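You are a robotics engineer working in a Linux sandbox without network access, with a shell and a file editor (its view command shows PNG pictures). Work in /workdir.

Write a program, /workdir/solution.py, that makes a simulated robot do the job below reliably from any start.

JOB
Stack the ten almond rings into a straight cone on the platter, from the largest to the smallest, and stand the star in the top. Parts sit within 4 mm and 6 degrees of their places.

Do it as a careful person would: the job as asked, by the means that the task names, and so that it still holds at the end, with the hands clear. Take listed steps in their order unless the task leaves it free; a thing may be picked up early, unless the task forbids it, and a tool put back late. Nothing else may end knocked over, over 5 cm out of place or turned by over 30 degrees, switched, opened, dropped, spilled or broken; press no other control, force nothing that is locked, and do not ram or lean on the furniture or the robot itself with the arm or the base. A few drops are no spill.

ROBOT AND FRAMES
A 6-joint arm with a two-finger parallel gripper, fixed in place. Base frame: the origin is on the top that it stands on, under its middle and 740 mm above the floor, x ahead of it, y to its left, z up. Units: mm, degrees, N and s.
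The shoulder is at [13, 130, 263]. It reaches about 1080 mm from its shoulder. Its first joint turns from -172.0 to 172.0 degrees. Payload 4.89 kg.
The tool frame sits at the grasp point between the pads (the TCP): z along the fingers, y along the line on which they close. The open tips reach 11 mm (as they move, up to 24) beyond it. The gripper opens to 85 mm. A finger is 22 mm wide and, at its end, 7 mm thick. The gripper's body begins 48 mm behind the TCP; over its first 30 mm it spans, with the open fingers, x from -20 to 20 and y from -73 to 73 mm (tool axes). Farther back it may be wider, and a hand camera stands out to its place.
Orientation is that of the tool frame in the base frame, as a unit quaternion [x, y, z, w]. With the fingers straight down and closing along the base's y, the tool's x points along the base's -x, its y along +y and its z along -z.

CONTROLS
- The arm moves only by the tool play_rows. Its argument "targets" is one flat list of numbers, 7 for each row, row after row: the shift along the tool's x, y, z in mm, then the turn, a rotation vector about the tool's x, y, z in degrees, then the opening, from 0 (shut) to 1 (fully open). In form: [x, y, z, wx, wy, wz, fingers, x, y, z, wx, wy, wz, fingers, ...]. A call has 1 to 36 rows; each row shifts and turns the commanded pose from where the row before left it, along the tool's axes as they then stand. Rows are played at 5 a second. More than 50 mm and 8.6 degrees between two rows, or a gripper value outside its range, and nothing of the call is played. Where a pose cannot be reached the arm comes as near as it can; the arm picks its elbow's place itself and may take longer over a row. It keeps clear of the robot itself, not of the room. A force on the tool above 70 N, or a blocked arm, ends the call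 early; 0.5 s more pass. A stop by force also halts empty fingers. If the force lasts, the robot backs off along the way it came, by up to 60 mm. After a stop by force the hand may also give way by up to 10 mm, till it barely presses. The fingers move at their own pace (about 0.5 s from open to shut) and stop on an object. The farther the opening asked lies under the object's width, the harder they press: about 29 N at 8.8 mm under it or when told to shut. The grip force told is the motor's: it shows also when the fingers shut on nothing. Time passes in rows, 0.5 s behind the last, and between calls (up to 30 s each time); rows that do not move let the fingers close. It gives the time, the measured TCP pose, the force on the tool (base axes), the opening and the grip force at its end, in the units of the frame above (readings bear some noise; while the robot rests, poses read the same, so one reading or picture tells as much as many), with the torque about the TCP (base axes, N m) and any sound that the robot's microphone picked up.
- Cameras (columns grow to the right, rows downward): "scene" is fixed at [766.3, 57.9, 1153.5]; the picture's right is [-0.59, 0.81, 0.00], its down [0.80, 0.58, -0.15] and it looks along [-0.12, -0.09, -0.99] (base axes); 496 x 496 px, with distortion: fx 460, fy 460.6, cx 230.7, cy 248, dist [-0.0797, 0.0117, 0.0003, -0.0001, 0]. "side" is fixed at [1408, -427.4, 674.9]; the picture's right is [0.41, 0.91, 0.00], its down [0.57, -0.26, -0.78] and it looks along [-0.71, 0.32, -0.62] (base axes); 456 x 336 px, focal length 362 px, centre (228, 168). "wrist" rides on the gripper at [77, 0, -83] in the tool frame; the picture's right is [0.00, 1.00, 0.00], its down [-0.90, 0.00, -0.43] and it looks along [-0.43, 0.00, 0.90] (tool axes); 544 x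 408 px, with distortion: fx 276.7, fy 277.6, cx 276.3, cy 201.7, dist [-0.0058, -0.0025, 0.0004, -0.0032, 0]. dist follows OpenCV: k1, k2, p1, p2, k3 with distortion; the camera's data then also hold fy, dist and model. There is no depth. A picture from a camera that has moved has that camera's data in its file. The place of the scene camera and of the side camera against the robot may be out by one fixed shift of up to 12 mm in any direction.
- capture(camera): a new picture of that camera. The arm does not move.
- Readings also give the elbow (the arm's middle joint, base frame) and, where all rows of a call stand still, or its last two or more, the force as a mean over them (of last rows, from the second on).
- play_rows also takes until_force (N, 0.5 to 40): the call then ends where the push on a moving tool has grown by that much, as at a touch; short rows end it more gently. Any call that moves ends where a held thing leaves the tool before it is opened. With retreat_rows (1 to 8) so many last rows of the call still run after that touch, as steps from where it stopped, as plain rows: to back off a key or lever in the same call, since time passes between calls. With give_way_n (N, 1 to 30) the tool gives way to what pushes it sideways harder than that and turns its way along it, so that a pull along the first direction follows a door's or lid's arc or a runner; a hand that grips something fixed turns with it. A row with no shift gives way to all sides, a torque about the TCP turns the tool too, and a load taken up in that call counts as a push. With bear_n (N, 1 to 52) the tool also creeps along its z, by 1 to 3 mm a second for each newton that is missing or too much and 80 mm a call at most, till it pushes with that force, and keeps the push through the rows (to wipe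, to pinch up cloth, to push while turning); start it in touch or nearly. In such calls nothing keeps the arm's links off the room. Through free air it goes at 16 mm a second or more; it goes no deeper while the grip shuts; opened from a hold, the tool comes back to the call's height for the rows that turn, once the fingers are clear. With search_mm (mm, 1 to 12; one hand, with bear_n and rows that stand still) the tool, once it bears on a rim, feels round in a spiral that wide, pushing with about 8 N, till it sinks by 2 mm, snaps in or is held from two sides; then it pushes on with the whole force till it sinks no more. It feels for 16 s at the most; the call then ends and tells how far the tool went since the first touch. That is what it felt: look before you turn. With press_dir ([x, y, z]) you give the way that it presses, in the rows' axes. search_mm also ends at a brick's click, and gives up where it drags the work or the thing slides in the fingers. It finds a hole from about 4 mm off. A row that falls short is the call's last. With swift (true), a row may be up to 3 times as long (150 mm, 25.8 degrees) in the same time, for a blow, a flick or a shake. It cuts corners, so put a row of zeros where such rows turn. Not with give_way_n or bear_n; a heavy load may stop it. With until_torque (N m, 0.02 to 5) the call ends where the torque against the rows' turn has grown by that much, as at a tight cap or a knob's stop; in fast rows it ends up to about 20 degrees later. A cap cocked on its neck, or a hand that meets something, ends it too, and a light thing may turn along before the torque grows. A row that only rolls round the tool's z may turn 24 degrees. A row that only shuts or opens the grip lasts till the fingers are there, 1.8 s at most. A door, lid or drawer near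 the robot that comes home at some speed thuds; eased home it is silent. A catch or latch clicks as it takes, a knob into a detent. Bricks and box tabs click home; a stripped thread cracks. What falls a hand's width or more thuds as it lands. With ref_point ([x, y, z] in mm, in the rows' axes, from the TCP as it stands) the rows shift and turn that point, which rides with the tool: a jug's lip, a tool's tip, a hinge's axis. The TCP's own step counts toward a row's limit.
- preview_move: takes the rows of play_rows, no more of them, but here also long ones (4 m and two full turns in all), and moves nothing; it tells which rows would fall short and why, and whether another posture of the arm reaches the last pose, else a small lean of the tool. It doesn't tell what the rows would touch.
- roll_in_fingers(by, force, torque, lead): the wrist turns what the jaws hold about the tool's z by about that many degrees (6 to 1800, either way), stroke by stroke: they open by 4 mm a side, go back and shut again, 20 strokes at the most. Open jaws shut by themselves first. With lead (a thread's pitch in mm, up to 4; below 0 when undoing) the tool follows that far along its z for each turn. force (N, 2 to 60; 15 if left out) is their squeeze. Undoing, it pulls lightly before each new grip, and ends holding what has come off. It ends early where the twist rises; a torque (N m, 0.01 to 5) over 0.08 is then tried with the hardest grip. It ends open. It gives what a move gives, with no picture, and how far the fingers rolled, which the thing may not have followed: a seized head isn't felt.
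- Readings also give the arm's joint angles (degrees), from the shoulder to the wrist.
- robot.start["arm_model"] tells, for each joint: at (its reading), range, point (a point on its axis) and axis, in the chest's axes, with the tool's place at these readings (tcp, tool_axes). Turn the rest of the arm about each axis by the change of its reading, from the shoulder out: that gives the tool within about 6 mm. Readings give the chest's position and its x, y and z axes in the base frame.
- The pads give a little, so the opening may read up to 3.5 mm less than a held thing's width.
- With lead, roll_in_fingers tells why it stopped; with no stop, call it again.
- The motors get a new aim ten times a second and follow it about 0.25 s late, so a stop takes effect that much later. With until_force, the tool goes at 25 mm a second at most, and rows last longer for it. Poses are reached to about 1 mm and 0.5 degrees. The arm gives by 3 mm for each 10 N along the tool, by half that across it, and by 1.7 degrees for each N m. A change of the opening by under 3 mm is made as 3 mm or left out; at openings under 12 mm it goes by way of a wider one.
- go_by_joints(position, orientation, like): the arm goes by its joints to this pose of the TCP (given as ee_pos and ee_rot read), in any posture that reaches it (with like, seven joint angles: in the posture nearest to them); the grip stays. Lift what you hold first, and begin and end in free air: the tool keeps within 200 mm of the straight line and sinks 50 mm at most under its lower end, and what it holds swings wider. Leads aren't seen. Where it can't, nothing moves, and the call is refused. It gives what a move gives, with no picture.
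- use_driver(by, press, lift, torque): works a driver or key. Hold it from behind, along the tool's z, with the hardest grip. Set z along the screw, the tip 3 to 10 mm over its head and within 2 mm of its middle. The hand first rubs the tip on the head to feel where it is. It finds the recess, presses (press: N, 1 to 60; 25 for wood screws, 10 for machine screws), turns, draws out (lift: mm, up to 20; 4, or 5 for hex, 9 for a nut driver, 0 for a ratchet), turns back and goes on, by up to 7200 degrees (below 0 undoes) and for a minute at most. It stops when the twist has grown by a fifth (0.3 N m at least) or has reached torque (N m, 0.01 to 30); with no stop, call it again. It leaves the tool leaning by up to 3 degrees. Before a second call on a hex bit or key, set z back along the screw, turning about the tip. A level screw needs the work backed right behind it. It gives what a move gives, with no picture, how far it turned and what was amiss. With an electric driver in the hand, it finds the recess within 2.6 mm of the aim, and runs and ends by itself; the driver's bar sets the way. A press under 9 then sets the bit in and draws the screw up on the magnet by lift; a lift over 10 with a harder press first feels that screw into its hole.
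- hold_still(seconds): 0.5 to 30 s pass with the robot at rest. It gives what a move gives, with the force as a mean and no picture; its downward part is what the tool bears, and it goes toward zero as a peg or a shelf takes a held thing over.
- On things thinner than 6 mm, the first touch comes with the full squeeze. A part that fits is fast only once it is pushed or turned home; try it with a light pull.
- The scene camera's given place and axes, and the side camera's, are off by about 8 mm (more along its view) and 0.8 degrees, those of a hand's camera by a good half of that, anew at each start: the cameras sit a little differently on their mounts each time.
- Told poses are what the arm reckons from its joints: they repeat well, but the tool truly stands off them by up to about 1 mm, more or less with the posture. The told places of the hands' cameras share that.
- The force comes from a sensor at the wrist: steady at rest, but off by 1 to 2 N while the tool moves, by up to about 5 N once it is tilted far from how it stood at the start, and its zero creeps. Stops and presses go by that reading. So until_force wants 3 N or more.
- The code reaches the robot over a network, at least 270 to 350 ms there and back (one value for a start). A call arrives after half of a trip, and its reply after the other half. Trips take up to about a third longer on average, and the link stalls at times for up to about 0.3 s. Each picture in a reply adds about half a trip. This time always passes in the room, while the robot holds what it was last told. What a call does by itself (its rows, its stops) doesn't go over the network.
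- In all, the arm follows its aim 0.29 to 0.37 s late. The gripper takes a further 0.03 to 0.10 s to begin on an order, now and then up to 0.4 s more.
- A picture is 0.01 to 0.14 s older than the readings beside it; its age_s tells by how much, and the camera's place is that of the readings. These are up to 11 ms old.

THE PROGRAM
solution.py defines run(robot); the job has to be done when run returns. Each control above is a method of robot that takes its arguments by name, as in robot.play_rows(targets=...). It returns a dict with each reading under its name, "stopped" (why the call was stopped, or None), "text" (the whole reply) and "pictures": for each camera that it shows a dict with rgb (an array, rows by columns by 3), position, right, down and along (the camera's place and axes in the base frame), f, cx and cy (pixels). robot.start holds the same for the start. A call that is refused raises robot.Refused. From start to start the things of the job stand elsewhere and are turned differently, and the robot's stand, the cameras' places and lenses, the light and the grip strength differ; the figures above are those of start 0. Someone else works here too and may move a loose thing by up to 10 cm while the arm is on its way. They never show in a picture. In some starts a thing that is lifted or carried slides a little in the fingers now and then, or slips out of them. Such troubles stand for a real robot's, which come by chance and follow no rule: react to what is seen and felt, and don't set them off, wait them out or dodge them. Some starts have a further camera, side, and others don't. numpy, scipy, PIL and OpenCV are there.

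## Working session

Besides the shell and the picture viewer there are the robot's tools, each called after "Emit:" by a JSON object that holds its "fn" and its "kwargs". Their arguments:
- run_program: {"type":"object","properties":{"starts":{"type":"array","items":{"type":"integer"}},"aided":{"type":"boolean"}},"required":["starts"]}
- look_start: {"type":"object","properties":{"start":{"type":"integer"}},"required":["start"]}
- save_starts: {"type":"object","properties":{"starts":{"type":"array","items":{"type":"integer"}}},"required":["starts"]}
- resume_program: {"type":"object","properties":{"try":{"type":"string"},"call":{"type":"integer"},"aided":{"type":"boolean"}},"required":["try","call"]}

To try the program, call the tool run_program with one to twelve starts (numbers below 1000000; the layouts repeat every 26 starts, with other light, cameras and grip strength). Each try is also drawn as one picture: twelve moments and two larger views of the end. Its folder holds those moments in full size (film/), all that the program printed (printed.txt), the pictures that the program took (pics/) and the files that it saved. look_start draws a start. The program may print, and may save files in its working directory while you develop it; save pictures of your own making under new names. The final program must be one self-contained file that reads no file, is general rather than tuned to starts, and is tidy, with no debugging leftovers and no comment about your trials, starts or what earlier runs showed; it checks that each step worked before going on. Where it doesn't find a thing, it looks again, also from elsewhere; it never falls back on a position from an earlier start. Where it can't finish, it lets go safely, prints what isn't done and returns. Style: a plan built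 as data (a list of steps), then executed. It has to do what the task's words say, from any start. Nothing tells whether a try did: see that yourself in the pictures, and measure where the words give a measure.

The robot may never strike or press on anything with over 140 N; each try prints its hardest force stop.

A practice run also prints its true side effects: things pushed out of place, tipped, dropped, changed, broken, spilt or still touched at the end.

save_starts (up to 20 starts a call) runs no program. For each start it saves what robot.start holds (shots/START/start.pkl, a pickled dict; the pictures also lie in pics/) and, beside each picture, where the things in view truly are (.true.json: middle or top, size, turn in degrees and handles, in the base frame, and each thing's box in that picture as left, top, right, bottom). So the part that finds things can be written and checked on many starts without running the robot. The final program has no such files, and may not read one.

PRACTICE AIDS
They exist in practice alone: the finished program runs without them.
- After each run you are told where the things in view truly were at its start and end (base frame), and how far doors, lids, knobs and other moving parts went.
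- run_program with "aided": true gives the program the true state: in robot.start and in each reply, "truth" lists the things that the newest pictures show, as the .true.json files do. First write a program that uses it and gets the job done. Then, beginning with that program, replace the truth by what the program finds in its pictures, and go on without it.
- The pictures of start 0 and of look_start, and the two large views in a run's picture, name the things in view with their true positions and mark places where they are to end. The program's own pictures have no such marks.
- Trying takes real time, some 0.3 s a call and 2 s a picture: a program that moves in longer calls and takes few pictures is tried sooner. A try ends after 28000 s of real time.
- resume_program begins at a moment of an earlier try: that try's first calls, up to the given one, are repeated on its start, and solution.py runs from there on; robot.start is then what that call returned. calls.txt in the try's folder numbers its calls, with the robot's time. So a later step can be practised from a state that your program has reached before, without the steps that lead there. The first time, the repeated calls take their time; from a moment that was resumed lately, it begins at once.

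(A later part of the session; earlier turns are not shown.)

```bash
cd /workdir/w; ls; wc -l parts/*; cat build.sh; cat parts/00_head.py parts/10_view.py
```

```text
ana.py
base.py
build.sh
dev.py
ex1.py
ex2.py
ex3.py
ex4.py
ex5.py
ex6.py
ex7.py
ex8.py
ex9.py
harness.py
kin.py
ksim.py
m1.png
m2.png
mkres.py
mont.py
parts
probe.py
probe2.py
res.py
starposes.pkl
stars.pkl
t1.py
t10.py
t11.py
t12.py
t13.py
t14.py
t15.py
t16.py
t17.py
t18.py
t19.py
t2.py
t20.py
t21.py
t22.py
t23.py
t24.py
t3.py
t4.py
t5.py
t6.py
t7.py
t8.py
t9.py
  127 parts/00_head.py
  146 parts/10_view.py
  247 parts/20_find.py
  131 parts/30_room.py
  138 parts/40_arm.py
   59 parts/50_grasp.py
  421 parts/60_job.py
 1269 total
#!/bin/bash
cd /workdir
if [ "$1" = final ]; then cat w/parts/*.py | grep -v '# DBG$' > solution.py; else cat w/parts/*.py w/harness.py $1 > solution.py; fi
python3 -m py_compile solution.py && wc -l solution.py
"""Stack ten almond rings into a cone on the platter and stand the star in its top.

The fixed cameras give a rough map.  The hand camera, calibrated on the platter's red band,
measures each part just before it is gripped, in the fingers, and after it is set down.
Lengths are in mm, angles in degrees, and places in the robot's base frame.
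"""
import itertools
from collections import namedtuple
from contextlib import suppress

import cv2
import numpy as np
from scipy.ndimage import gaussian_filter1d
from scipy.optimize import least_squares
from scipy.spatial.transform import Rotation

# The parts.
DIAMETERS = list(range(142, 51, -10))
WALL, RING_HEIGHT = 15.0, 13.0
RING_REST = 10.5
PLATTER_RADIUS, PLATTER_FLOOR, PLATTER_RIM = 95.0, 8.0, 15.0
BAND_RADIUS, BAND_HEIGHT = 89.3, 12.4
CARD_WIDTH, CARD_HEIGHT = 420.0, 265.0
CARD_FRONT, CARD_TOP = -96.0, 55.0
PEG_RADIUS, PEG_LENGTH = 9.5, 12.0
COLLAR_RADIUS, COLLAR_MIDDLE, COLLAR_TOP = 17.0, 16.3, 20.7
STAR_MIDDLE, STAR_RADIUS, STAR_NOTCH, STAR_THICKNESS = 43.5, 21.0, 9.4, 4.3
BEVEL = 0.6
TOPPER = "topper"

# The robot.
SHOULDER, POLE = np.array([60.0, 0.0, 263.0]), np.array([-210.0, 15.0])
UPPER_ARM, FOREARM, WRIST_LINK, WRIST_OFFSET, TOOL_LENGTH = 425.0, 392.0, 100.0, 134.0, 242.1
CAMERA, SIGHT_SLANT = np.array([77.0, 0.0, -83.0]), 16.0
FULL_OPENING, FINGER_WIDTH = 85.0, 22.0
OWN_MARGIN, ARM_MARGIN, TRAVEL_MARGIN = 32.0, 25.0, 15.0

# The way of working.
TABLE_PLACES = ((500, 0), (550, -50), (550, 50), (850, 0))
CLOSE_SIGHTS = ((130, 240, 15), (70, 330, 35), (20, 420, 0), (-20, 220, 10), (-70, 300, 35), (-130, 280, 5))
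RING_SLACK, TOPPER_SLACK = (6, 6, 2, 2, 2, 0), (4, 4, 4, 6, 6, 6)
SURE = (0.6, 0.45)
SQUEEZE = (9.5, 16.5)
ATTEMPTS = 6

UP = np.array([0.0, 0.0, 1.0])

Pose = namedtuple("Pose", "p R")


class Trouble(Exception):
    """A step did not go as it should."""


# ---------------------------------------------------------------- geometry

def unit(v):
    return v / np.linalg.norm(v, axis=-1, keepdims=True)


def turn(axis, degrees):
    return Rotation.from_rotvec(np.radians(degrees) * np.asarray(axis, float)).as_matrix()


def heading(degrees):
    a = np.radians(degrees)
    return np.stack([np.cos(a), np.sin(a), np.zeros_like(a)], -1)


def bearing(v):
    return float(np.degrees(np.arctan2(v[1], v[0])))


def angle_between(a, b):
    return float(np.degrees(np.arctan2(np.linalg.norm(np.cross(a, b)), a @ b)))


def swing(a, b):
    """The shortest turn that takes direction a to direction b."""
    axis = np.cross(a, b)
    size = np.linalg.norm(axis)
    return np.eye(3) if size < 1e-9 else turn(axis / size, angle_between(a, b))


def apart(a, b):
    """Horizontal distance."""
    return float(np.hypot(a[0] - b[0], a[1] - b[1]))


def at_height(p, z):
    return np.array([p[0], p[1], z], float)


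def compose(a, b):
    return Pose(a.p + a.R @ b.p, a.R @ b.R)


def inverse(a):
    return Pose(-a.R.T @ a.p, a.R.T)


def shifted(pose, by):
    return Pose(pose.p + by, pose.R)


def raised(pose, by):
    return shifted(pose, by * UP)


def nudged(pose, by, frame):
    """The pose turned about a frame's origin by the rotation vector by[3:] and shifted by by[:3], in its axes."""
    return compose(compose(frame, Pose(by[:3], turn(by[3:], 1))), compose(inverse(frame), pose))


def hand_axes(yaw, pitch=0.0):
    """Fingers down with the camera behind them as seen along yaw; pitch leans them towards it."""
    return turn(UP, yaw) @ np.diag([-1.0, 1.0, -1.0]) @ turn([0, 1, 0], pitch)


def tip_reach(opening):
    """How far the fingertips stand beyond the TCP at this opening."""
    return np.sqrt(57.15 ** 2 - (opening / 2 - 5.7) ** 2) - 33.0


def box_corners(xs, ys, zs):
    return np.array(list(itertools.product(xs, ys, zs)), float)


# ---------------------------------------------------------------- pictures

class View:
    """A picture, its camera, and colour ratios that do not change with light and shade."""

    def __init__(self, picture):
        self.lens = picture
        self.rgb = cv2.GaussianBlur(np.asarray(picture["rgb"], np.float32), (0, 0), 0.7)
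        logs = np.log(self.rgb + 6.0)
        self.warm = logs[..., 0] - logs[..., 2]
        self.red = logs[..., 0] - logs[..., 1]
        self.light = logs.mean(-1)
        damped = np.log(self.rgb + 0.35 * np.percentile(self.rgb[..., 0], 80))
        self.crust = damped[..., 0] - damped[..., 2]
        axes = np.array([picture["right"], picture["down"], picture["along"]], float).T
        self.told = Pose(np.array(picture["position"], float), Rotation.from_matrix(axes).as_matrix())
        self.pose = self.told
        self.hand = None
        self.clear = np.ones(self.warm.shape, np.float32)

    def correct(self, fix):
        """Apply the hand camera's mounting error: a shift and a turn in its own axes."""
        self.pose = compose(self.told, Pose(fix[:3], turn(fix[3:], 1)))

    def mask_hand(self, hand, opening):
        """Leave out the part of a hand camera's picture that the fingers fill."""
        self.hand = hand
        half, tip = opening / 2, tip_reach(opening)
        for side in (-1, 1):
            pad = box_corners((-12, 12), (side * (half - 1.5), side * (half + 9)), (tip + 1.5, tip - 40))
            back = box_corners((-12, 12), (side * (half + 17),), (tip - 18, tip - 40))
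            knuckle = box_corners((-19, 19), (side * (half - 1.5), side * (half + 26)), (tip - 38,))
            root = box_corners((-21, 21), (0, side * 76), (-66,))
            for part in (np.vstack([pad, back]), np.vstack([knuckle, root])):
                pixels = self.project(hand.p + part @ hand.R.T)
                cv2.fillConvexPoly(self.clear, cv2.convexHull(np.round(pixels).astype(np.int32)), 0.0)

    def project(self, points):
        local = (points - self.pose.p) @ self.pose.R
        depth = np.maximum(local[..., 2], 1e-3)
        x, y = np.clip(local[..., 0] / depth, -3, 3), np.clip(local[..., 1] / depth, -3, 3)
        k1, k2, p1, p2, k3 = self.lens.get("dist", np.zeros(5))
        r2 = np.minimum(x * x + y * y, 2.0)
        radial = 1 + r2 * (k1 + r2 * (k2 + r2 * k3))
        u = x * radial + 2 * p1 * x * y + p2 * (r2 + 2 * x * x)
        v = y * radial + 2 * p2 * x * y + p1 * (r2 + 2 * y * y)
        f = self.lens["f"]
        return np.stack([f * u + self.lens["cx"], self.lens.get("fy", f) * v + self.lens["cy"]], -1)

    def on_plane(self, pixels, z):
        """Where the rays through these pixels meet the level plane at height z."""
        f = self.lens["f"]
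        matrix = np.array([[f, 0, self.lens["cx"]], [0, self.lens.get("fy", f), self.lens["cy"]], [0, 0, 1]])
        pixels = np.asarray(pixels, float).reshape(-1, 1, 2)
        flat = cv2.undistortPoints(pixels, matrix, np.array(self.lens.get("dist", np.zeros(5)), float))[:, 0]
        rays = np.column_stack([flat, np.ones(len(flat))]) @ self.pose.R.T
        return self.pose.p + rays * ((z - self.pose.p[2]) / np.minimum(rays[:, 2], -1e-3))[:, None]

    def sample(self, image, pixels):
        grid = np.ascontiguousarray(pixels.reshape((-1, 1, 2) if pixels.ndim == 2 else pixels.shape), np.float32)
        values = cv2.remap(image, grid, None, cv2.INTER_LINEAR, borderMode=cv2.BORDER_CONSTANT)
        return values.reshape(pixels.shape[:-1] + image.shape[2:])

    def sees(self, pixels):
        return self.sample(self.clear, pixels) > 0.99

    def pixels_per_mm(self, point):
        return self.lens["f"] / max((point - self.pose.p) @ self.pose.R[:, 2], 1.0)


class Plan:
    """A picture redrawn as seen from straight above, on a square grid at height z."""

    def __init__(self, view, middle, reach, z, step):
        ticks = np.arange(-reach, reach + step / 2, step)
        x, y = np.meshgrid(middle[0] + ticks, middle[1] + ticks)
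        self.points = np.stack([x, y, np.full_like(x, z)], -1)
        self.view, self.step = view, step
        self.pixels = view.project(self.points)
        self.seen = view.sees(self.pixels).astype(np.float32)

    def circle_means(self, image, radius, width, sectors):
        """For each cell, the image's mean on each sector of a circle round it (NaN if unseen)."""
        size = int((radius + width) / self.step) + 2
        x, y = np.meshgrid(*[np.arange(-size, size + 1) * self.step] * 2)
        band = np.clip((width / 2 - abs(np.hypot(x, y) - radius)) / self.step + 0.5, 0, 1)
        sector = np.floor(np.arctan2(y, x) / (2 * np.pi) * sectors) % sectors
        values = self.view.sample(image, self.pixels) * self.seen
        means = []
        for k in range(sectors):
            kernel = (band * (sector == k)).astype(np.float32)
            kernel /= kernel.sum()
            total, share = (cv2.filter2D(m, -1, kernel, borderType=cv2.BORDER_CONSTANT) for m in (values, self.seen))
            means.append(np.where(share > 0.6, total / np.maximum(share, 0.6), np.nan))
        return np.array(means)

    def peaks(self, score, least, spacing):
        """The score's local maxima above least, as (score, place), best first."""
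        score = score.astype(np.float32)
        size = 2 * int(spacing / self.step) + 1
        top = (score >= cv2.dilate(score, np.ones((size, size), np.uint8))) & (score > least)
        return sorted(zip(score[top].tolist(), self.points[top]), key=lambda peak: -peak[0])


Trace = namedtuple("Trace", "view index pixels normals tried")


def trace(view, image, points, along, inward, reach, least, ridge=0.0):
    """Look across a model's outline, up to reach mm, for a rise of the image towards its inside.

    With ridge (a width in mm) it looks for a bright line instead.
    """
    pixels = view.project(points)
    tangents = view.project(points + 0.5 * along) - pixels
    normals = unit(tangents[:, ::-1] * [1, -1] + 1e-9)
    normals *= np.sign(((view.project(points + 0.5 * inward) - pixels) * normals).sum(1))[:, None]
    scale = view.pixels_per_mm(points.mean(0))
    span = max(reach * scale, 1.5)
    blur = max(ridge * scale / 3, 0.8)
    steps = np.arange(-span - 3 * blur, span + 3 * blur + 0.25, 0.5)
    lines = pixels[:, None] + steps[:, None] * normals[:, None]
    profile = view.sample(image, lines)
    if ridge:
        response = (gaussian_filter1d(profile, 2 * blur, mode="nearest")
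                    - gaussian_filter1d(profile, 5 * blur, mode="nearest"))
    else:
        response = gaussian_filter1d(profile, 2 * blur, order=1, mode="nearest") * 7 * blur
    best = np.argmax(response * (abs(steps) <= span) * (1 - 0.4 * (steps / span) ** 2), 1).clip(1, len(steps) - 2)
    rows = np.arange(len(points))
    before, peak, after = (response[rows, best + k] for k in (-1, 0, 1))
    offset = steps[best] + 0.25 * ((before - after) / np.minimum(before - 2 * peak + after, -1e-6)).clip(-2, 2)
    tried = view.sees(lines)[:, abs(steps) <= span + 1].all(1)
    found = np.flatnonzero(tried & (peak > least) & (abs(offset) < span))
    return Trace(view, found, (pixels + offset[:, None] * normals)[found], normals[found], int(tried.sum()))


def misses(found, points):
    """By how many pixels the model's points miss the traced outline."""
    return ((found.view.project(points[found.index]) - found.pixels) * found.normals).sum(1)


def softened(errors, scale=0.7):
    """Residuals whose squares make a Cauchy loss, so that stray edges count for little."""
    return np.sign(errors) * scale * np.sqrt(np.log1p((errors / scale) ** 2))
```

```bash
cd /workdir/w; cat parts/20_find.py parts/30_room.py
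```

```text
# ---------------------------------------------------------------- finding the parts

Fit = namedtuple("Fit", "pose support seen")

ROUND = heading(np.arange(0, 360, 4.0))
ROUND_ALONG = np.cross(UP, ROUND)


def fit_outline(views, outline, guess, slack, reaches, frame=None, tolerance=1.3):
    """Move a pose till a model's outline lies on the edges in the views.

    outline(view, pose) gives groups of (image, points, along, inward, least, ridge) in the
    model's axes.  slack tells how far the pose may be off the guess, in each of the six ways of
    the frame.  The support is the share of the visible outline that ends within the tolerance
    (in pixels) of an edge.
    """
    frame = frame or Pose(guess.p, np.eye(3))
    slack = np.asarray(slack, float)
    free = slack > 0
    change = np.zeros(6)

    def pose_at(values):
        change[free] = values
        return nudged(guess, change, frame)

    def errors(pose):
        return np.concatenate([misses(found, pose.p + points @ pose.R.T) for found, points in traces] + [[]])

    values, pose, traces = change[free], guess, []
    for reach in reaches:
        traces = [(trace(view, image, pose.p + points @ pose.R.T, along @ pose.R.T, inward @ pose.R.T,
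                         reach, least, ridge), points)
                  for view in views for image, points, along, inward, least, ridge in outline(view, pose)
                  if len(points)]
        if sum(len(found.index) for found, _ in traces) < 12:
            return Fit(guess, 0.0, 0.0)
        scale = max(0.7, 0.25 * reach)
        values = least_squares(lambda v: np.concatenate([softened(errors(pose_at(v)), scale), v / slack[free]]),
                               values, max_nfev=12).x
        pose = pose_at(values)
    tried = sum(found.tried for found, _ in traces)
    return Fit(pose, float((abs(errors(pose)) < tolerance).sum() / tried), tried / sum(len(points) for _, points in traces))


def sector_score(contrast, enough, least_seen):
    """Mean of the sectors' contrasts, each capped at enough, as a share of that."""
    seen = np.isfinite(contrast)
    total = np.clip(np.nan_to_num(contrast), -enough, enough).sum(0) / enough
    return total / np.maximum(seen.sum(0), least_seen * len(contrast))


def band_outline(view, _pose=None):
    return [(view.red, BAND_RADIUS * ROUND + BAND_HEIGHT * UP, ROUND_ALONG, -ROUND, 0.04, 5.0)]


def find_platter(view, middle, reach):
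    """The platter's pose by its red band with white inside it, or None."""
    plan = Plan(view, middle, reach + PLATTER_RADIUS + 20, BAND_HEIGHT, 3.0)
    band, inside, outside = (plan.circle_means(view.red, BAND_RADIUS + k, 6, 12) for k in (0, -10, 11))
    for _, place in plan.peaks(sector_score(band - np.maximum(inside, outside), 0.12, 0.6), 0.5, 40)[:3]:
        guess = Pose(at_height(place, 0), np.eye(3))
        fit = fit_outline([view], band_outline, guess, (20, 20, 0, 0, 0, 0), (8, 5, 4))
        if fit.support > 0.6:
            return fit.pose
    return None


def calibrate(views, platter):
    """The hand camera's mounting error, the platter's pose, and each view's misfit in pixels."""
    (_, band, along, inward, least, ridge), = band_outline(views[0])
    slack = np.array([8, 8, 8, 1, 1, 1, 50, 50, 1])

    def errors(values):
        for view in views:
            view.correct(values[:6])
        return [misses(found, platter.p + values[6:] + band) for found in traces]

    values = np.zeros(9)
    for reach in (22, 14, 8, 4, 3):
        traces = [trace(view, view.red, platter.p + values[6:] + band, along, inward, reach, least, ridge)
                  for view in views]
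        values = least_squares(lambda v: np.concatenate([softened(np.concatenate(errors(v)), reach / 4), v / slack]),
                               values).x
        errors(values)
    misfits = [np.median(abs(e)) if len(e) > 0.6 * max(found.tried, 30) else np.inf
               for e, found in zip(errors(values), traces)]
    return values[:6], shifted(platter, values[6:]), np.array(misfits)


def card_border():
    """Points round the instruction card's leaning face, the border's direction and the way in."""
    corners = np.array([[-0.5, CARD_FRONT, 0], [0.5, CARD_FRONT, 0], [0.5, CARD_TOP, 1], [-0.5, CARD_TOP, 1]])
    corners *= [CARD_WIDTH, 1, CARD_HEIGHT]
    sides = np.roll(corners, -1, 0) - corners
    shares = np.linspace(0.06, 0.94, 10)
    points = (corners[:, None] + shares[:, None] * sides[:, None]).reshape(-1, 3)
    return points, np.repeat(unit(sides), 10, 0), np.repeat(unit(np.roll(sides, -1, 0)), 10, 0)


def find_card(views, platter):
    """The pose of the white card that stands near the platter and faces it, or None."""
    points, along, inward = card_border()
    paper = {view: cv2.morphologyEx(view.light - 2 * view.warm, cv2.MORPH_CLOSE, np.ones((7, 7))) for view in views}
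    guesses = []
    for yaw in np.arange(0, 360, 5.0):
        axes = turn(UP, yaw)
        middles = platter.p + box_corners(np.arange(-195, 196, 15), np.arange(150, 420, 15), (0,)) @ axes.T
        total, count = 0.0, 0.0
        for view in views:
            inner, outer = (view.project(middles[:, None] + (points + k * inward)[::2] @ axes.T) for k in (14, -14))
            seen = view.sees(inner) & view.sees(outer)
            contrast = view.sample(paper[view], inner) - view.sample(paper[view], outer)
            total, count = total + (np.clip(contrast / 0.4, -1, 1) * seen).sum(1), count + seen.sum(1)
        score = total / np.maximum(count, 8 * len(views))
        guesses.append((score.max(), Pose(middles[score.argmax()], axes)))
    fits = [fit_outline(views, lambda view, _: [(paper[view], points, along, inward, 0.15, 0)], guess,
                        (20, 20, 0, 0, 0, 5), (22, 14, 8, 6))
            for _, guess in sorted(guesses, key=lambda guess: -guess[0])[:4]]
    best = max(fits, key=lambda fit: fit.support)
    return best.pose if best.support > 0.4 else None


def ring_outline(diameter, hole_only=False):
    """A ring's outer and inner silhouette, which depend on where it is seen from."""
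    tube = (diameter - WALL) / 2 * ROUND - 1.3 * UP

    def outline(view, pose):
        sight = pose.R.T @ (view.pose.p - pose.p) - tube
        out = unit(sight[:, 2:] * ROUND - (sight * ROUND).sum(1)[:, None] * UP) * np.sign(sight[:, 2:])
        hole = (view.crust, tube - 8.0 * out, ROUND_ALONG, out, 0.075, 0)
        rim = (view.crust, tube + (6.9 + 2.6 * out[:, 2:] ** 2) * out, ROUND_ALONG, -out, 0.075, 0)
        return [hole] if hole_only else [hole, rim]
    return outline


def squashed(outline, hand, share):
    """The outline of a soft part that the fingers have shortened by a share along their closing line."""
    def in_grip(view, pose):
        grip = compose(inverse(pose), hand)
        closing = grip.R[:, 1]
        return [(image, points - share * np.outer((points - grip.p) @ closing, closing), *rest)
                for image, points, *rest in outline(view, pose)]
    return in_grip


def ring_candidates(view, middle, reach, diameters, z, least=0.45):
    """Places where a ring's colour forms a circle, as (score, diameter, place), best first."""
    plan = Plan(view, middle, reach + max(diameters) / 2 + 20, z, 2.5)
    sizes = {diameter + k for diameter in diameters for k in (-30, 0, 30)}
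    means = {size: plan.circle_means(view.warm, (size - WALL) / 2, 6, 8) for size in sizes}
    found = []
    for diameter in diameters:
        contrast = means[diameter] - np.maximum(means[diameter - 30], means[diameter + 30])
        found += [(score, diameter, place) for score, place in plan.peaks(sector_score(contrast, 0.4, 0.7), least, 15)
                  if apart(place, middle) < reach]
    return sorted(found, key=lambda candidate: -candidate[0])


def topper_parts():
    """The topper as convex parts (corner lists) with their colours; its z runs from peg to star."""
    circle = heading(np.arange(0, 360, 10.0))
    parts = [("red", np.vstack([circle * (radius - BEVEL) + z * UP for z in (low + BEVEL, high)]))
             for radius, low, high in ((PEG_RADIUS, 0, PEG_LENGTH), (COLLAR_RADIUS, PEG_LENGTH, COLLAR_TOP))]
    rim = heading(90 + 36.0 * np.arange(10))[:, [0, 2, 1]] * np.tile([STAR_RADIUS, STAR_NOTCH], 5)[:, None]
    half = np.array([0, STAR_THICKNESS / 2, 0])
    for k in range(0, 10, 2):
        kite = np.array([rim[k - 1], rim[k], rim[k + 1], -0.2 * rim[k]]) + STAR_MIDDLE * UP
        parts.append(("gold", np.vstack([kite + half, kite - half])))
    return parts


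def topper_outline(view, pose):
    """The topper's silhouette: the edges of each part's hull that no other part covers."""
    parts = topper_parts()
    pixels = [view.project(pose.p + corners @ pose.R.T).astype(np.float32) for _, corners in parts]
    hulls = [cv2.convexHull(flat, returnPoints=False).ravel() for flat in pixels]
    groups = {"red": [], "gold": []}
    for k, (colour, corners) in enumerate(parts):
        for a, b in zip(corners[hulls[k]], corners[np.roll(hulls[k], -1)]):
            count = max(1, int(np.linalg.norm(b - a) / 2))
            groups[colour] += [(k, *(a + (b - a) * (i + 0.5) / count), *unit(b - a), *unit(corners.mean(0) - (a + b) / 2))
                               for i in range(count)]
    outline = []
    for colour, image, least in (("red", view.red, 0.15), ("gold", view.warm - view.red, 0.2)):
        rows = np.array(groups[colour])
        flat = view.project(pose.p + rows[:, 1:4] @ pose.R.T)
        open_air = np.ones(len(rows), bool)
        for k, hull in enumerate(hulls):
            corners = pixels[k][hull]
            edges = unit(np.roll(corners, -1, 0) - corners + 1e-6)
            offsets = flat[:, None] - corners
            depth = (edges[:, 0] * offsets[..., 1] - edges[:, 1] * offsets[..., 0]).min(1)
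            open_air &= (rows[:, 0] == k) | (depth < -1.0)
        rows = rows[open_air]
        outline.append((image, rows[:, 1:4], rows[:, 4:7], rows[:, 7:], least, 0))
    return outline


def topper_blobs(view):
    """The pixel middles (red, gold or None) of solid red patches, the largest first."""
    usable = (view.clear > 0) & (view.rgb[..., 0] > 35)
    yellow = view.warm - view.red
    red = usable & (view.red - yellow > 0.33) & (view.red > np.median(view.red) + 0.22)
    gold = usable & (yellow > np.median(yellow) + 0.55)
    count, labels, stats, middles = cv2.connectedComponentsWithStats(red.astype(np.uint8))
    blobs = []
    for k in range(1, count):
        scale = view.pixels_per_mm(view.on_plane(middles[k], PEG_LENGTH)[0])
        width, area = stats[k, 2:4].max() / scale, stats[k, 4] / scale ** 2
        if not (100 < area < 4000 and width < 85 and area > 0.15 * width ** 2):
            continue
        rows, columns = np.nonzero(gold)
        near = np.hypot(columns - middles[k][0], rows - middles[k][1]) < 60 * scale
        star = np.array([columns[near].mean(), rows[near].mean()]) if near.sum() > 25 * scale ** 2 else None
        blobs.append((area, middles[k], star))
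    return [blob[1:] for blob in sorted(blobs, key=lambda blob: -blob[0])]


def crossing(views, pixels):
    """The point nearest to the rays through one pixel of each view."""
    rays = [unit(view.on_plane(pixel, 0)[0] - view.pose.p) for view, pixel in zip(views, pixels)]
    across = [np.eye(3) - np.outer(ray, ray) for ray in rays]
    return np.linalg.solve(sum(across), sum(a @ view.pose.p for a, view in zip(across, views)))


def fit_topper(views, near):
    """The topper's pose, standing or lying, from two or more close views of it."""
    sightings = []
    for view in views:
        blobs = topper_blobs(view)
        if blobs:
            sightings.append((view, *min(blobs, key=lambda blob: np.linalg.norm(blob[0] - view.project(near)))))
    if len(sightings) < 2:
        return Fit(None, 0.0, 0.0)
    seen_by, reds, golds = zip(*sightings)
    collar = crossing(seen_by, reds)
    axes = [UP]
    if all(gold is not None for gold in golds):
        axes.append(unit(crossing(seen_by, golds) - collar))
    fits = []
    for axis, roll in itertools.product(axes, range(0, 180, 30)):
        guess = Pose(collar - (PEG_LENGTH + 2) * axis, swing(UP, axis) @ turn(UP, roll))
        fits.append(fit_outline(views, topper_outline, guess, (8, 8, 8, 25, 25, 25), (8, 5, 3)))
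    best = max(fits, key=lambda fit: fit.support)
    return fit_outline(views, topper_outline, best.pose, (8, 8, 8, 25, 25, 25), (3, 2, 1.5))


# ---------------------------------------------------------------- what the arm can reach and must keep off

def string(a, b, count, radius):
    """Spheres (x, y, z, radius) in a row from a to b."""
    points = np.linspace(a, b, count, axis=-2)
    return np.concatenate([points, np.full(points.shape[:-1] + (1,), radius)], -1)


def hand_spheres(opening):
    """The fingers, the gripper's body and the camera as spheres in the tool's axes."""
    half, tip = opening / 2, tip_reach(opening)
    parts = [string([0, 0, -TOOL_LENGTH - 10], [0, 0, -100], 6, 44), string(CAMERA + [0, 0, -6], [45, 0, -105], 3, 31)]
    for side in (-1, 1):
        parts += [string([x, side * y, tip], [x, side * y, tip - 18], 4, 0)
                  for x in (-FINGER_WIDTH / 2, 0, FINGER_WIDTH / 2) for y in (half, half + 7.5)]
        parts += [string([0, side * (half + 8), tip - 30], [0, side * (half + 12), tip - 52], 3, 14),
                  string([0, side * (half + 12), tip - 62], [0, side * 36, -78], 3, 22)]
    return np.vstack(parts)


def part_spheres(part):
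    """A ring (named by its diameter) or the topper as spheres in its own axes."""
    if part == TOPPER:
        return np.array([[0, 0, PEG_RADIUS, PEG_RADIUS], [0, 0, COLLAR_RADIUS, COLLAR_RADIUS],
                         [0, 0, STAR_MIDDLE, STAR_RADIUS]])
    return np.insert((part - WALL) / 2 * ROUND[::5], 3, WALL / 2, axis=1)


def placed(spheres, pose):
    """The spheres moved to a pose, or to each of a stack of poses."""
    middles = pose.p[..., None, :] + spheres[:, :3] @ np.swapaxes(pose.R, -1, -2)
    return np.concatenate([middles, np.broadcast_to(spheres[:, 3:], middles.shape[:-1] + (1,))], -1)


def stacked_poses(poses):
    return Pose(np.array([pose.p for pose in poses]), np.array([pose.R for pose in poses]))


def arm_postures(poses):
    """For a stack of tool poses: whether the joints allow it, the last joint's angle, and the arm as spheres."""
    def dot(a, b):
        return (a * b).sum(-1)

    along = poses.R[..., 2]
    wrist = poses.p - TOOL_LENGTH * along
    reach = wrist - SHOULDER
    radius = np.hypot(reach[:, 0], reach[:, 1])
    swivel = np.degrees(np.arctan2(reach[:, 1], reach[:, 0]) - np.arcsin(np.minimum(WRIST_OFFSET / radius, 1)))
    out, side = heading(swivel), heading(swivel + 90)
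    link = unit(np.cross(along, side) + 1e-9)
    knuckle = wrist - WRIST_LINK * link - WRIST_OFFSET * side
    ahead, above = dot(knuckle - SHOULDER, out), knuckle[:, 2] - SHOULDER[2]
    bend = np.arccos(np.clip((ahead ** 2 + above ** 2 - UPPER_ARM ** 2 - FOREARM ** 2) / (2 * UPPER_ARM * FOREARM), -1, 1))
    lean = np.arctan2(ahead, above) - np.arctan2(FOREARM * np.sin(bend), UPPER_ARM + FOREARM * np.cos(bend))
    elbow = SHOULDER + UPPER_ARM * (np.sin(lean)[:, None] * out + np.cos(lean)[:, None] * UP)
    lean, bend = np.degrees(lean), np.degrees(bend)
    flex = lean + bend - np.degrees(np.arctan2(-link[:, 2], dot(link, out)))
    roll = np.degrees(np.arctan2(dot(np.cross(poses.R[..., 0], link), along), -dot(link, poses.R[..., 0])))
    upper = np.concatenate([string(SHOULDER + 138 * side, elbow + 138 * side, 22, 50),
                            string(SHOULDER + 0 * side, SHOULDER + 138 * side, 3, 66),
                            string(SHOULDER + 0 * side, SHOULDER * [1, 1, 0] + 0 * side, 5, 72)], 1)
    lower = np.concatenate([string(elbow + 138 * side, elbow, 5, 60), string(elbow, knuckle, 16, 42),
                            string(knuckle - 15 * side, knuckle + 134 * side, 4, 46),
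                            string(wrist - (WRIST_LINK + 15) * link, wrist, 4, 46)], 1)
    allowed = ((radius > WRIST_OFFSET + 15) & (12 < bend) & (bend < 157.8) & (-55 < flex) & (flex < 260)
               & (abs(dot(along, side)) < 0.9) & (abs(roll) < 168)
               & (np.linalg.norm(upper[..., :2] - POLE, axis=-1).min(1) > 108))
    return allowed, roll, upper, lower


def box_distance(*outside):
    """Distance to a box, from how far a point is beyond its faces along each of its axes."""
    outside = np.array(outside)
    return np.linalg.norm(np.maximum(outside, 0), axis=0) + np.minimum(outside.max(0), 0)


def part_distance(part, points):
    """Distance to a ring or the topper from points given in its own axes."""
    x, y, z = np.moveaxis(points, -1, 0)
    radius = np.hypot(x, y)
    if part != TOPPER:
        return box_distance(abs(radius - (part - WALL) / 2) - WALL / 2, abs(z) - RING_HEIGHT / 2)
    off_star = abs(y) - STAR_THICKNESS / 2
    return np.min([box_distance(radius - PEG_RADIUS, np.maximum(-z, z - COLLAR_TOP)),
                   box_distance(radius - COLLAR_RADIUS, np.maximum(PEG_LENGTH - z, z - COLLAR_TOP)),
                   box_distance(abs(x) - 0.6 * STAR_RADIUS, off_star, abs(z - STAR_MIDDLE) - STAR_RADIUS),
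                   box_distance(abs(x) - STAR_RADIUS, off_star, abs(z - STAR_MIDDLE - 4) - 5)], 0)


def seat_height(part):
    """The height of a ring's middle, or of the topper's foot, in the finished cone."""
    if part == TOPPER:
        return PLATTER_FLOOR + RING_HEIGHT * len(DIAMETERS) - PEG_LENGTH
    return PLATTER_FLOOR + RING_HEIGHT * (DIAMETERS.index(part) + 0.5)


class Room:
    """Where the things on the table were last seen."""

    def __init__(self):
        self.platter = self.card = None
        self.parts = {}
        self.floor = CARD_HEIGHT

    def distance(self, points):
        """Distance from each point to the nearest thing on the table."""
        found = [np.full(points.shape[:-1], np.inf)]
        if self.platter:
            radius = np.linalg.norm((points - self.platter.p)[..., :2], axis=-1)
            found.append(box_distance(abs(radius - PLATTER_RADIUS + 4.5) - 4.5, points[..., 2] - PLATTER_RIM))
        if self.card:
            x, y, z = np.moveaxis((points - self.card.p) @ self.card.R, -1, 0)
            slope = np.array([CARD_TOP - CARD_FRONT, CARD_HEIGHT])
            length, (run, rise) = np.linalg.norm(slope), unit(slope)
            up_card, off_card = (y - CARD_FRONT) * run + z * rise, (y - CARD_FRONT) * rise - z * run
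            found.append(box_distance(abs(x) - CARD_WIDTH / 2, up_card - length, abs(off_card - 1) - 2))
        found += [part_distance(part, (points - pose.p) @ pose.R) for part, pose in self.parts.items()]
        return np.min(found, 0)

    def clearances(self, poses, spheres, floor):
        """For a stack of tool poses: the room left round the hand's spheres and round the arm (-inf out of reach)."""
        def room_round(balls, lowest):
            return (np.minimum(self.distance(balls[..., :3]), balls[..., 2] - lowest) - balls[..., 3]).min(1)

        allowed, _, upper, lower = arm_postures(poses)
        hand = placed(spheres, poses)
        bulk = hand[:, spheres[:, 3] > 0, None]
        own = np.linalg.norm(bulk[..., :3] - upper[:, None, :, :3], axis=-1) - bulk[..., 3] - upper[:, None, :, 3]
        arm = room_round(np.concatenate([upper[:, :22], lower], 1), 0)
        return room_round(hand, floor), np.where(allowed & (own.min((1, 2)) > OWN_MARGIN), arm, -np.inf)
```

```bash
cd /workdir/w; cat parts/40_arm.py parts/50_grasp.py
```

```text
# ---------------------------------------------------------------- moving

def between(a, b, step, turn_step=7.5):
    """Evenly spaced poses from a (left out) to b."""
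    spin = Rotation.from_matrix(b.R @ a.R.T).as_rotvec(degrees=True)
    count = int(np.ceil(max(np.linalg.norm(b.p - a.p) / step, np.linalg.norm(spin) / turn_step, 1e-6)))
    return [Pose(a.p + (b.p - a.p) * k / count, turn(spin, k / count) @ a.R) for k in range(1, count + 1)]


def sweep(a, b, step, curved, long_way):
    """Poses from a to b, straight or round the first joint, turning about the vertical either way round."""
    quaternion = Rotation.from_matrix(b.R @ a.R.T).as_quat()
    twist = (np.degrees(2 * np.arctan2(quaternion[2], quaternion[3])) + 180) % 360 - 180
    twist -= 360 * np.copysign(long_way, twist)
    rest = Rotation.from_matrix(turn(UP, -twist) @ b.R @ a.R.T).as_rotvec(degrees=True)
    arc = bearing(b.p - SHOULDER) - bearing(a.p - SHOULDER) if curved else 0.0
    start, end = a.p - SHOULDER, turn(UP, -arc) @ (b.p - SHOULDER)
    length = np.hypot(np.linalg.norm(end - start), np.radians(arc) * max(apart(a.p, SHOULDER), apart(b.p, SHOULDER)))
    count = int(np.ceil(max(length / step, np.hypot(twist, np.linalg.norm(rest)) / 7.5, 1e-6)))
    return [Pose(SHOULDER + turn(UP, arc * t) @ (start + (end - start) * t), turn(UP, twist * t) @ turn(rest, t) @ a.R)
            for t in np.arange(1, count + 1) / count]


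def routes(start, goal, step):
    """Ways from start to goal, the lowest and shortest first."""
    lowest = max(start.p[2], goal.p[2])
    for height in [None, lowest] + [z for z in (130, 200, 280, 370, 460) if z > lowest + 20]:
        a, b = (pose if height is None else Pose(at_height(pose.p, height), pose.R) for pose in (start, goal))
        for long_way, curved in itertools.product((False, True), repeat=2):
            yield between(start, a, step) + sweep(a, b, step, curved, long_way) + between(b, goal, step)


class Arm:
    """The robot's arm, gripper and hand camera."""

    def __init__(self, robot, room):
        self.robot, self.room = robot, room
        self.reading = robot.start
        self.asked = min(float(robot.start["opening"]), FULL_OPENING)
        self.load = np.zeros((0, 4))
        self.mount = np.zeros(6)

    @property
    def pose(self):
        return Pose(np.array(self.reading["ee_pos"], float), Rotation.from_quat(self.reading["ee_rot"]).as_matrix())

    def picture(self):
        view = View(self.robot.capture(camera="wrist")["pictures"]["wrist"])
        view.correct(self.mount)
        view.mask_hand(self.pose, self.reading["opening"])
        return view

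    def play(self, poses, **options):
        """Follow the poses, one a row; tell why the robot stopped early, if it did."""
        for first in range(0, len(poses), 36):
            rows, last = [], self.pose
            for pose in poses[first:first + 36]:
                change = compose(inverse(last), pose)
                rows += [*change.p, *Rotation.from_matrix(change.R).as_rotvec(degrees=True), self.asked / FULL_OPENING]
                last = pose
            self.reading = self.robot.play_rows(targets=[float(value) for value in rows], **options)
            if self.reading["stopped"]:
                return self.reading["stopped"]
            if np.linalg.norm(self.pose.p - last.p) > 10:
                return "the arm fell short"
        return None

    def follow(self, poses):
        stopped = self.play(poses)
        if stopped:
            raise Trouble(stopped)

    def slide(self, goal, step=20.0):
        """A short straight move."""
        self.follow(between(self.pose, goal, step))

    def lower(self, goal):
        """Creep down to the goal or onto what is in the way; tell how far above the goal that is."""
        touch = np.inf
        for _ in range(4):
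            stopped = self.play(between(self.pose, goal, 2.0), until_force=3.0)
            dbg("low", self.pose.p - goal.p, self.reading["force"], stopped and stopped[-40:])  # DBG
            if stopped and "force" not in stopped:
                raise Trouble(stopped)
            short = self.pose.p[2] - goal.p[2]
            if not stopped or short < 5 or touch - short < 1.5:
                break
            touch = short
            self.slide(raised(self.pose, 4))
        return short

    def open_to(self, width):
        self.asked = float(np.clip(width, 0, FULL_OPENING))
        self.play([self.pose])

    def room_at(self, poses):
        """By how much the hand and the arm keep their margins for free travel at each pose."""
        spheres = np.vstack([hand_spheres(self.asked), self.load])
        hand, arm = self.room.clearances(stacked_poses(poses), spheres, self.room.floor)
        return np.array([hand - TRAVEL_MARGIN, arm - ARM_MARGIN])

    def route_to(self, goal):
        """A free way to the goal, or None.  Where an end of it is tight, the way may be as tight near that end."""
        for route in routes(self.pose, goal, 32.0 if len(self.load) else 45.0):
            poses = [self.pose] + route
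            stack, room = stacked_poses(poses), self.room_at(poses)
            least = np.zeros_like(room)
            for end in (0, -1):
                near = np.linalg.norm(stack.p - stack.p[end], axis=1) < np.array([[70], [250]])
                least = np.minimum(least, np.where(near, room[:, [end]] - 0.5, 0))
            if (room >= least).all() and abs(np.diff(arm_postures(stack)[1])).max() < 60:
                return route
        return None

    def travel(self, goals, tight=False):
        """Go to the first of the goals that a free way leads to, and tell which it is."""
        room = self.room_at(goals).min(0)
        for index in np.flatnonzero(np.isfinite(room) if tight else room >= 0)[:8]:
            route = self.route_to(goals[index])
            if route:
                self.follow(route)
                return index
        raise Trouble("no free way for the arm")

    def look(self, target, distance, slant=15.0, yaw=None):
        """Take a picture of the target from about this distance, slant off the vertical, and direction."""
        if yaw is None:
            yaw = bearing(self.pose.R[:, 1]) - 90
        options = sorted(itertools.product(range(-180, 180, 20), range(-15, 46, 15), (0, 50, 100)),
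                         key=lambda o: abs(o[0]) + 4 * abs(o[1]) + 1.5 * o[2])
        goals = []
        for more_yaw, more_slant, farther in options:
            axes = hand_axes(yaw + more_yaw, SIGHT_SLANT - slant - more_slant)
            sight = turn([0, 1, 0], -SIGHT_SLANT) @ UP
            goals.append(Pose(target - axes @ (CAMERA + (distance + farther) * sight), axes))
        self.travel(goals)
        return self.picture()

# ---------------------------------------------------------------- ways to hold the parts

Grasp = namedtuple("Grasp", "hand width opening cost")


def pads_on(spot, axes, width, inset, behind):
    """The hand's pose that puts the pads on a spot, inset from their lower side and behind their tips."""
    on_pad = [-np.sign(axes[2, 0]) * (FINGER_WIDTH / 2 - inset), 0, tip_reach(width) - behind]
    return Pose(spot - axes @ on_pad, axes)


def pads_down_to(spot, axes, width, depth):
    """As pads_on, with the fingers' lowest corner at this depth below the spot."""
    sine, cosine = abs(axes[2, 0]), abs(axes[2, 2])
    inset = min(FINGER_WIDTH / 2, depth / max(2 * sine, 1e-6))
    return pads_on(spot, axes, width, inset, (depth - inset * sine) / cosine)


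def ring_grasps(diameter):
    """Holds on a ring's wall, or across a small ring, in the ring's axes; leaning ones reach farther."""
    sides = [-1, 1] * (diameter >= 72) + [0] * (diameter <= 72)
    grasps = []
    for yaw, lean, way, side in itertools.product(range(0, 360, 15), (0, 5, 10, 15, 20, 28, 35, 42), (-1, 1), sides):
        axes = hand_axes(yaw, way * lean)
        width = WALL if side else diameter
        hand = pads_down_to(side * (diameter - WALL) / 2 * axes[:, 1], axes, width, 4.2)
        if lean or way > 0:
            grasps.append(Grasp(hand, width, width + 12, 0.25 * lean + abs(side) * (2 + 15 * lean / diameter)))
    return grasps


def topper_grasp(hand, radius, cost):
    """A list of this hold on the topper's collar or peg, empty if the shut fingers would meet the rest of it."""
    fingers = placed(hand_spheres(2 * radius + 3), hand)
    free = (part_distance(TOPPER, fingers[:, :3]) - fingers[:, 3]).min() > 1
    return [Grasp(hand, 2 * radius, 2 * radius + 20, cost)] * int(free)


def collar_grasps(pose):
    """Holds on the collar from the star's side, which leave the peg free to go into the cone."""
    grasps = []
    for yaw, lean in itertools.product(range(0, 360, 10), range(-80, 81, 10)):
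        axes = hand_axes(yaw, lean)
        cost = (lean ** 2 + angle_between(pose.R @ axes[:, 2], -UP) ** 2) / 200 + 2 * abs(axes[0, 1]) * (abs(lean) < 30)
        hand = pads_on(COLLAR_MIDDLE * UP, axes, 2 * COLLAR_RADIUS, max(6.5, 11 - abs(lean) / 5), 3.5 + abs(lean) / 50)
        grasps += topper_grasp(hand, COLLAR_RADIUS, cost)
    return grasps


def fetching_grasps(pose):
    """Holds from above on a lying topper's collar or peg, good for moving it but not for seating it."""
    grasps = []
    spots = ((COLLAR_MIDDLE, COLLAR_RADIUS, 0), (PEG_LENGTH / 3, PEG_RADIUS, 5))
    for (height, radius, cost), yaw, lean in itertools.product(spots, (-6, 0, 6, 174, 180, 186), range(-60, 61, 3)):
        axes = hand_axes(bearing(pose.R[:, 2]) + yaw, lean)
        hand = compose(inverse(pose), pads_down_to(pose.p + height * pose.R[:, 2], axes, 2 * radius, 4.0))
        grasps += topper_grasp(hand, radius, cost + abs(lean) / 10)
    return grasps
```

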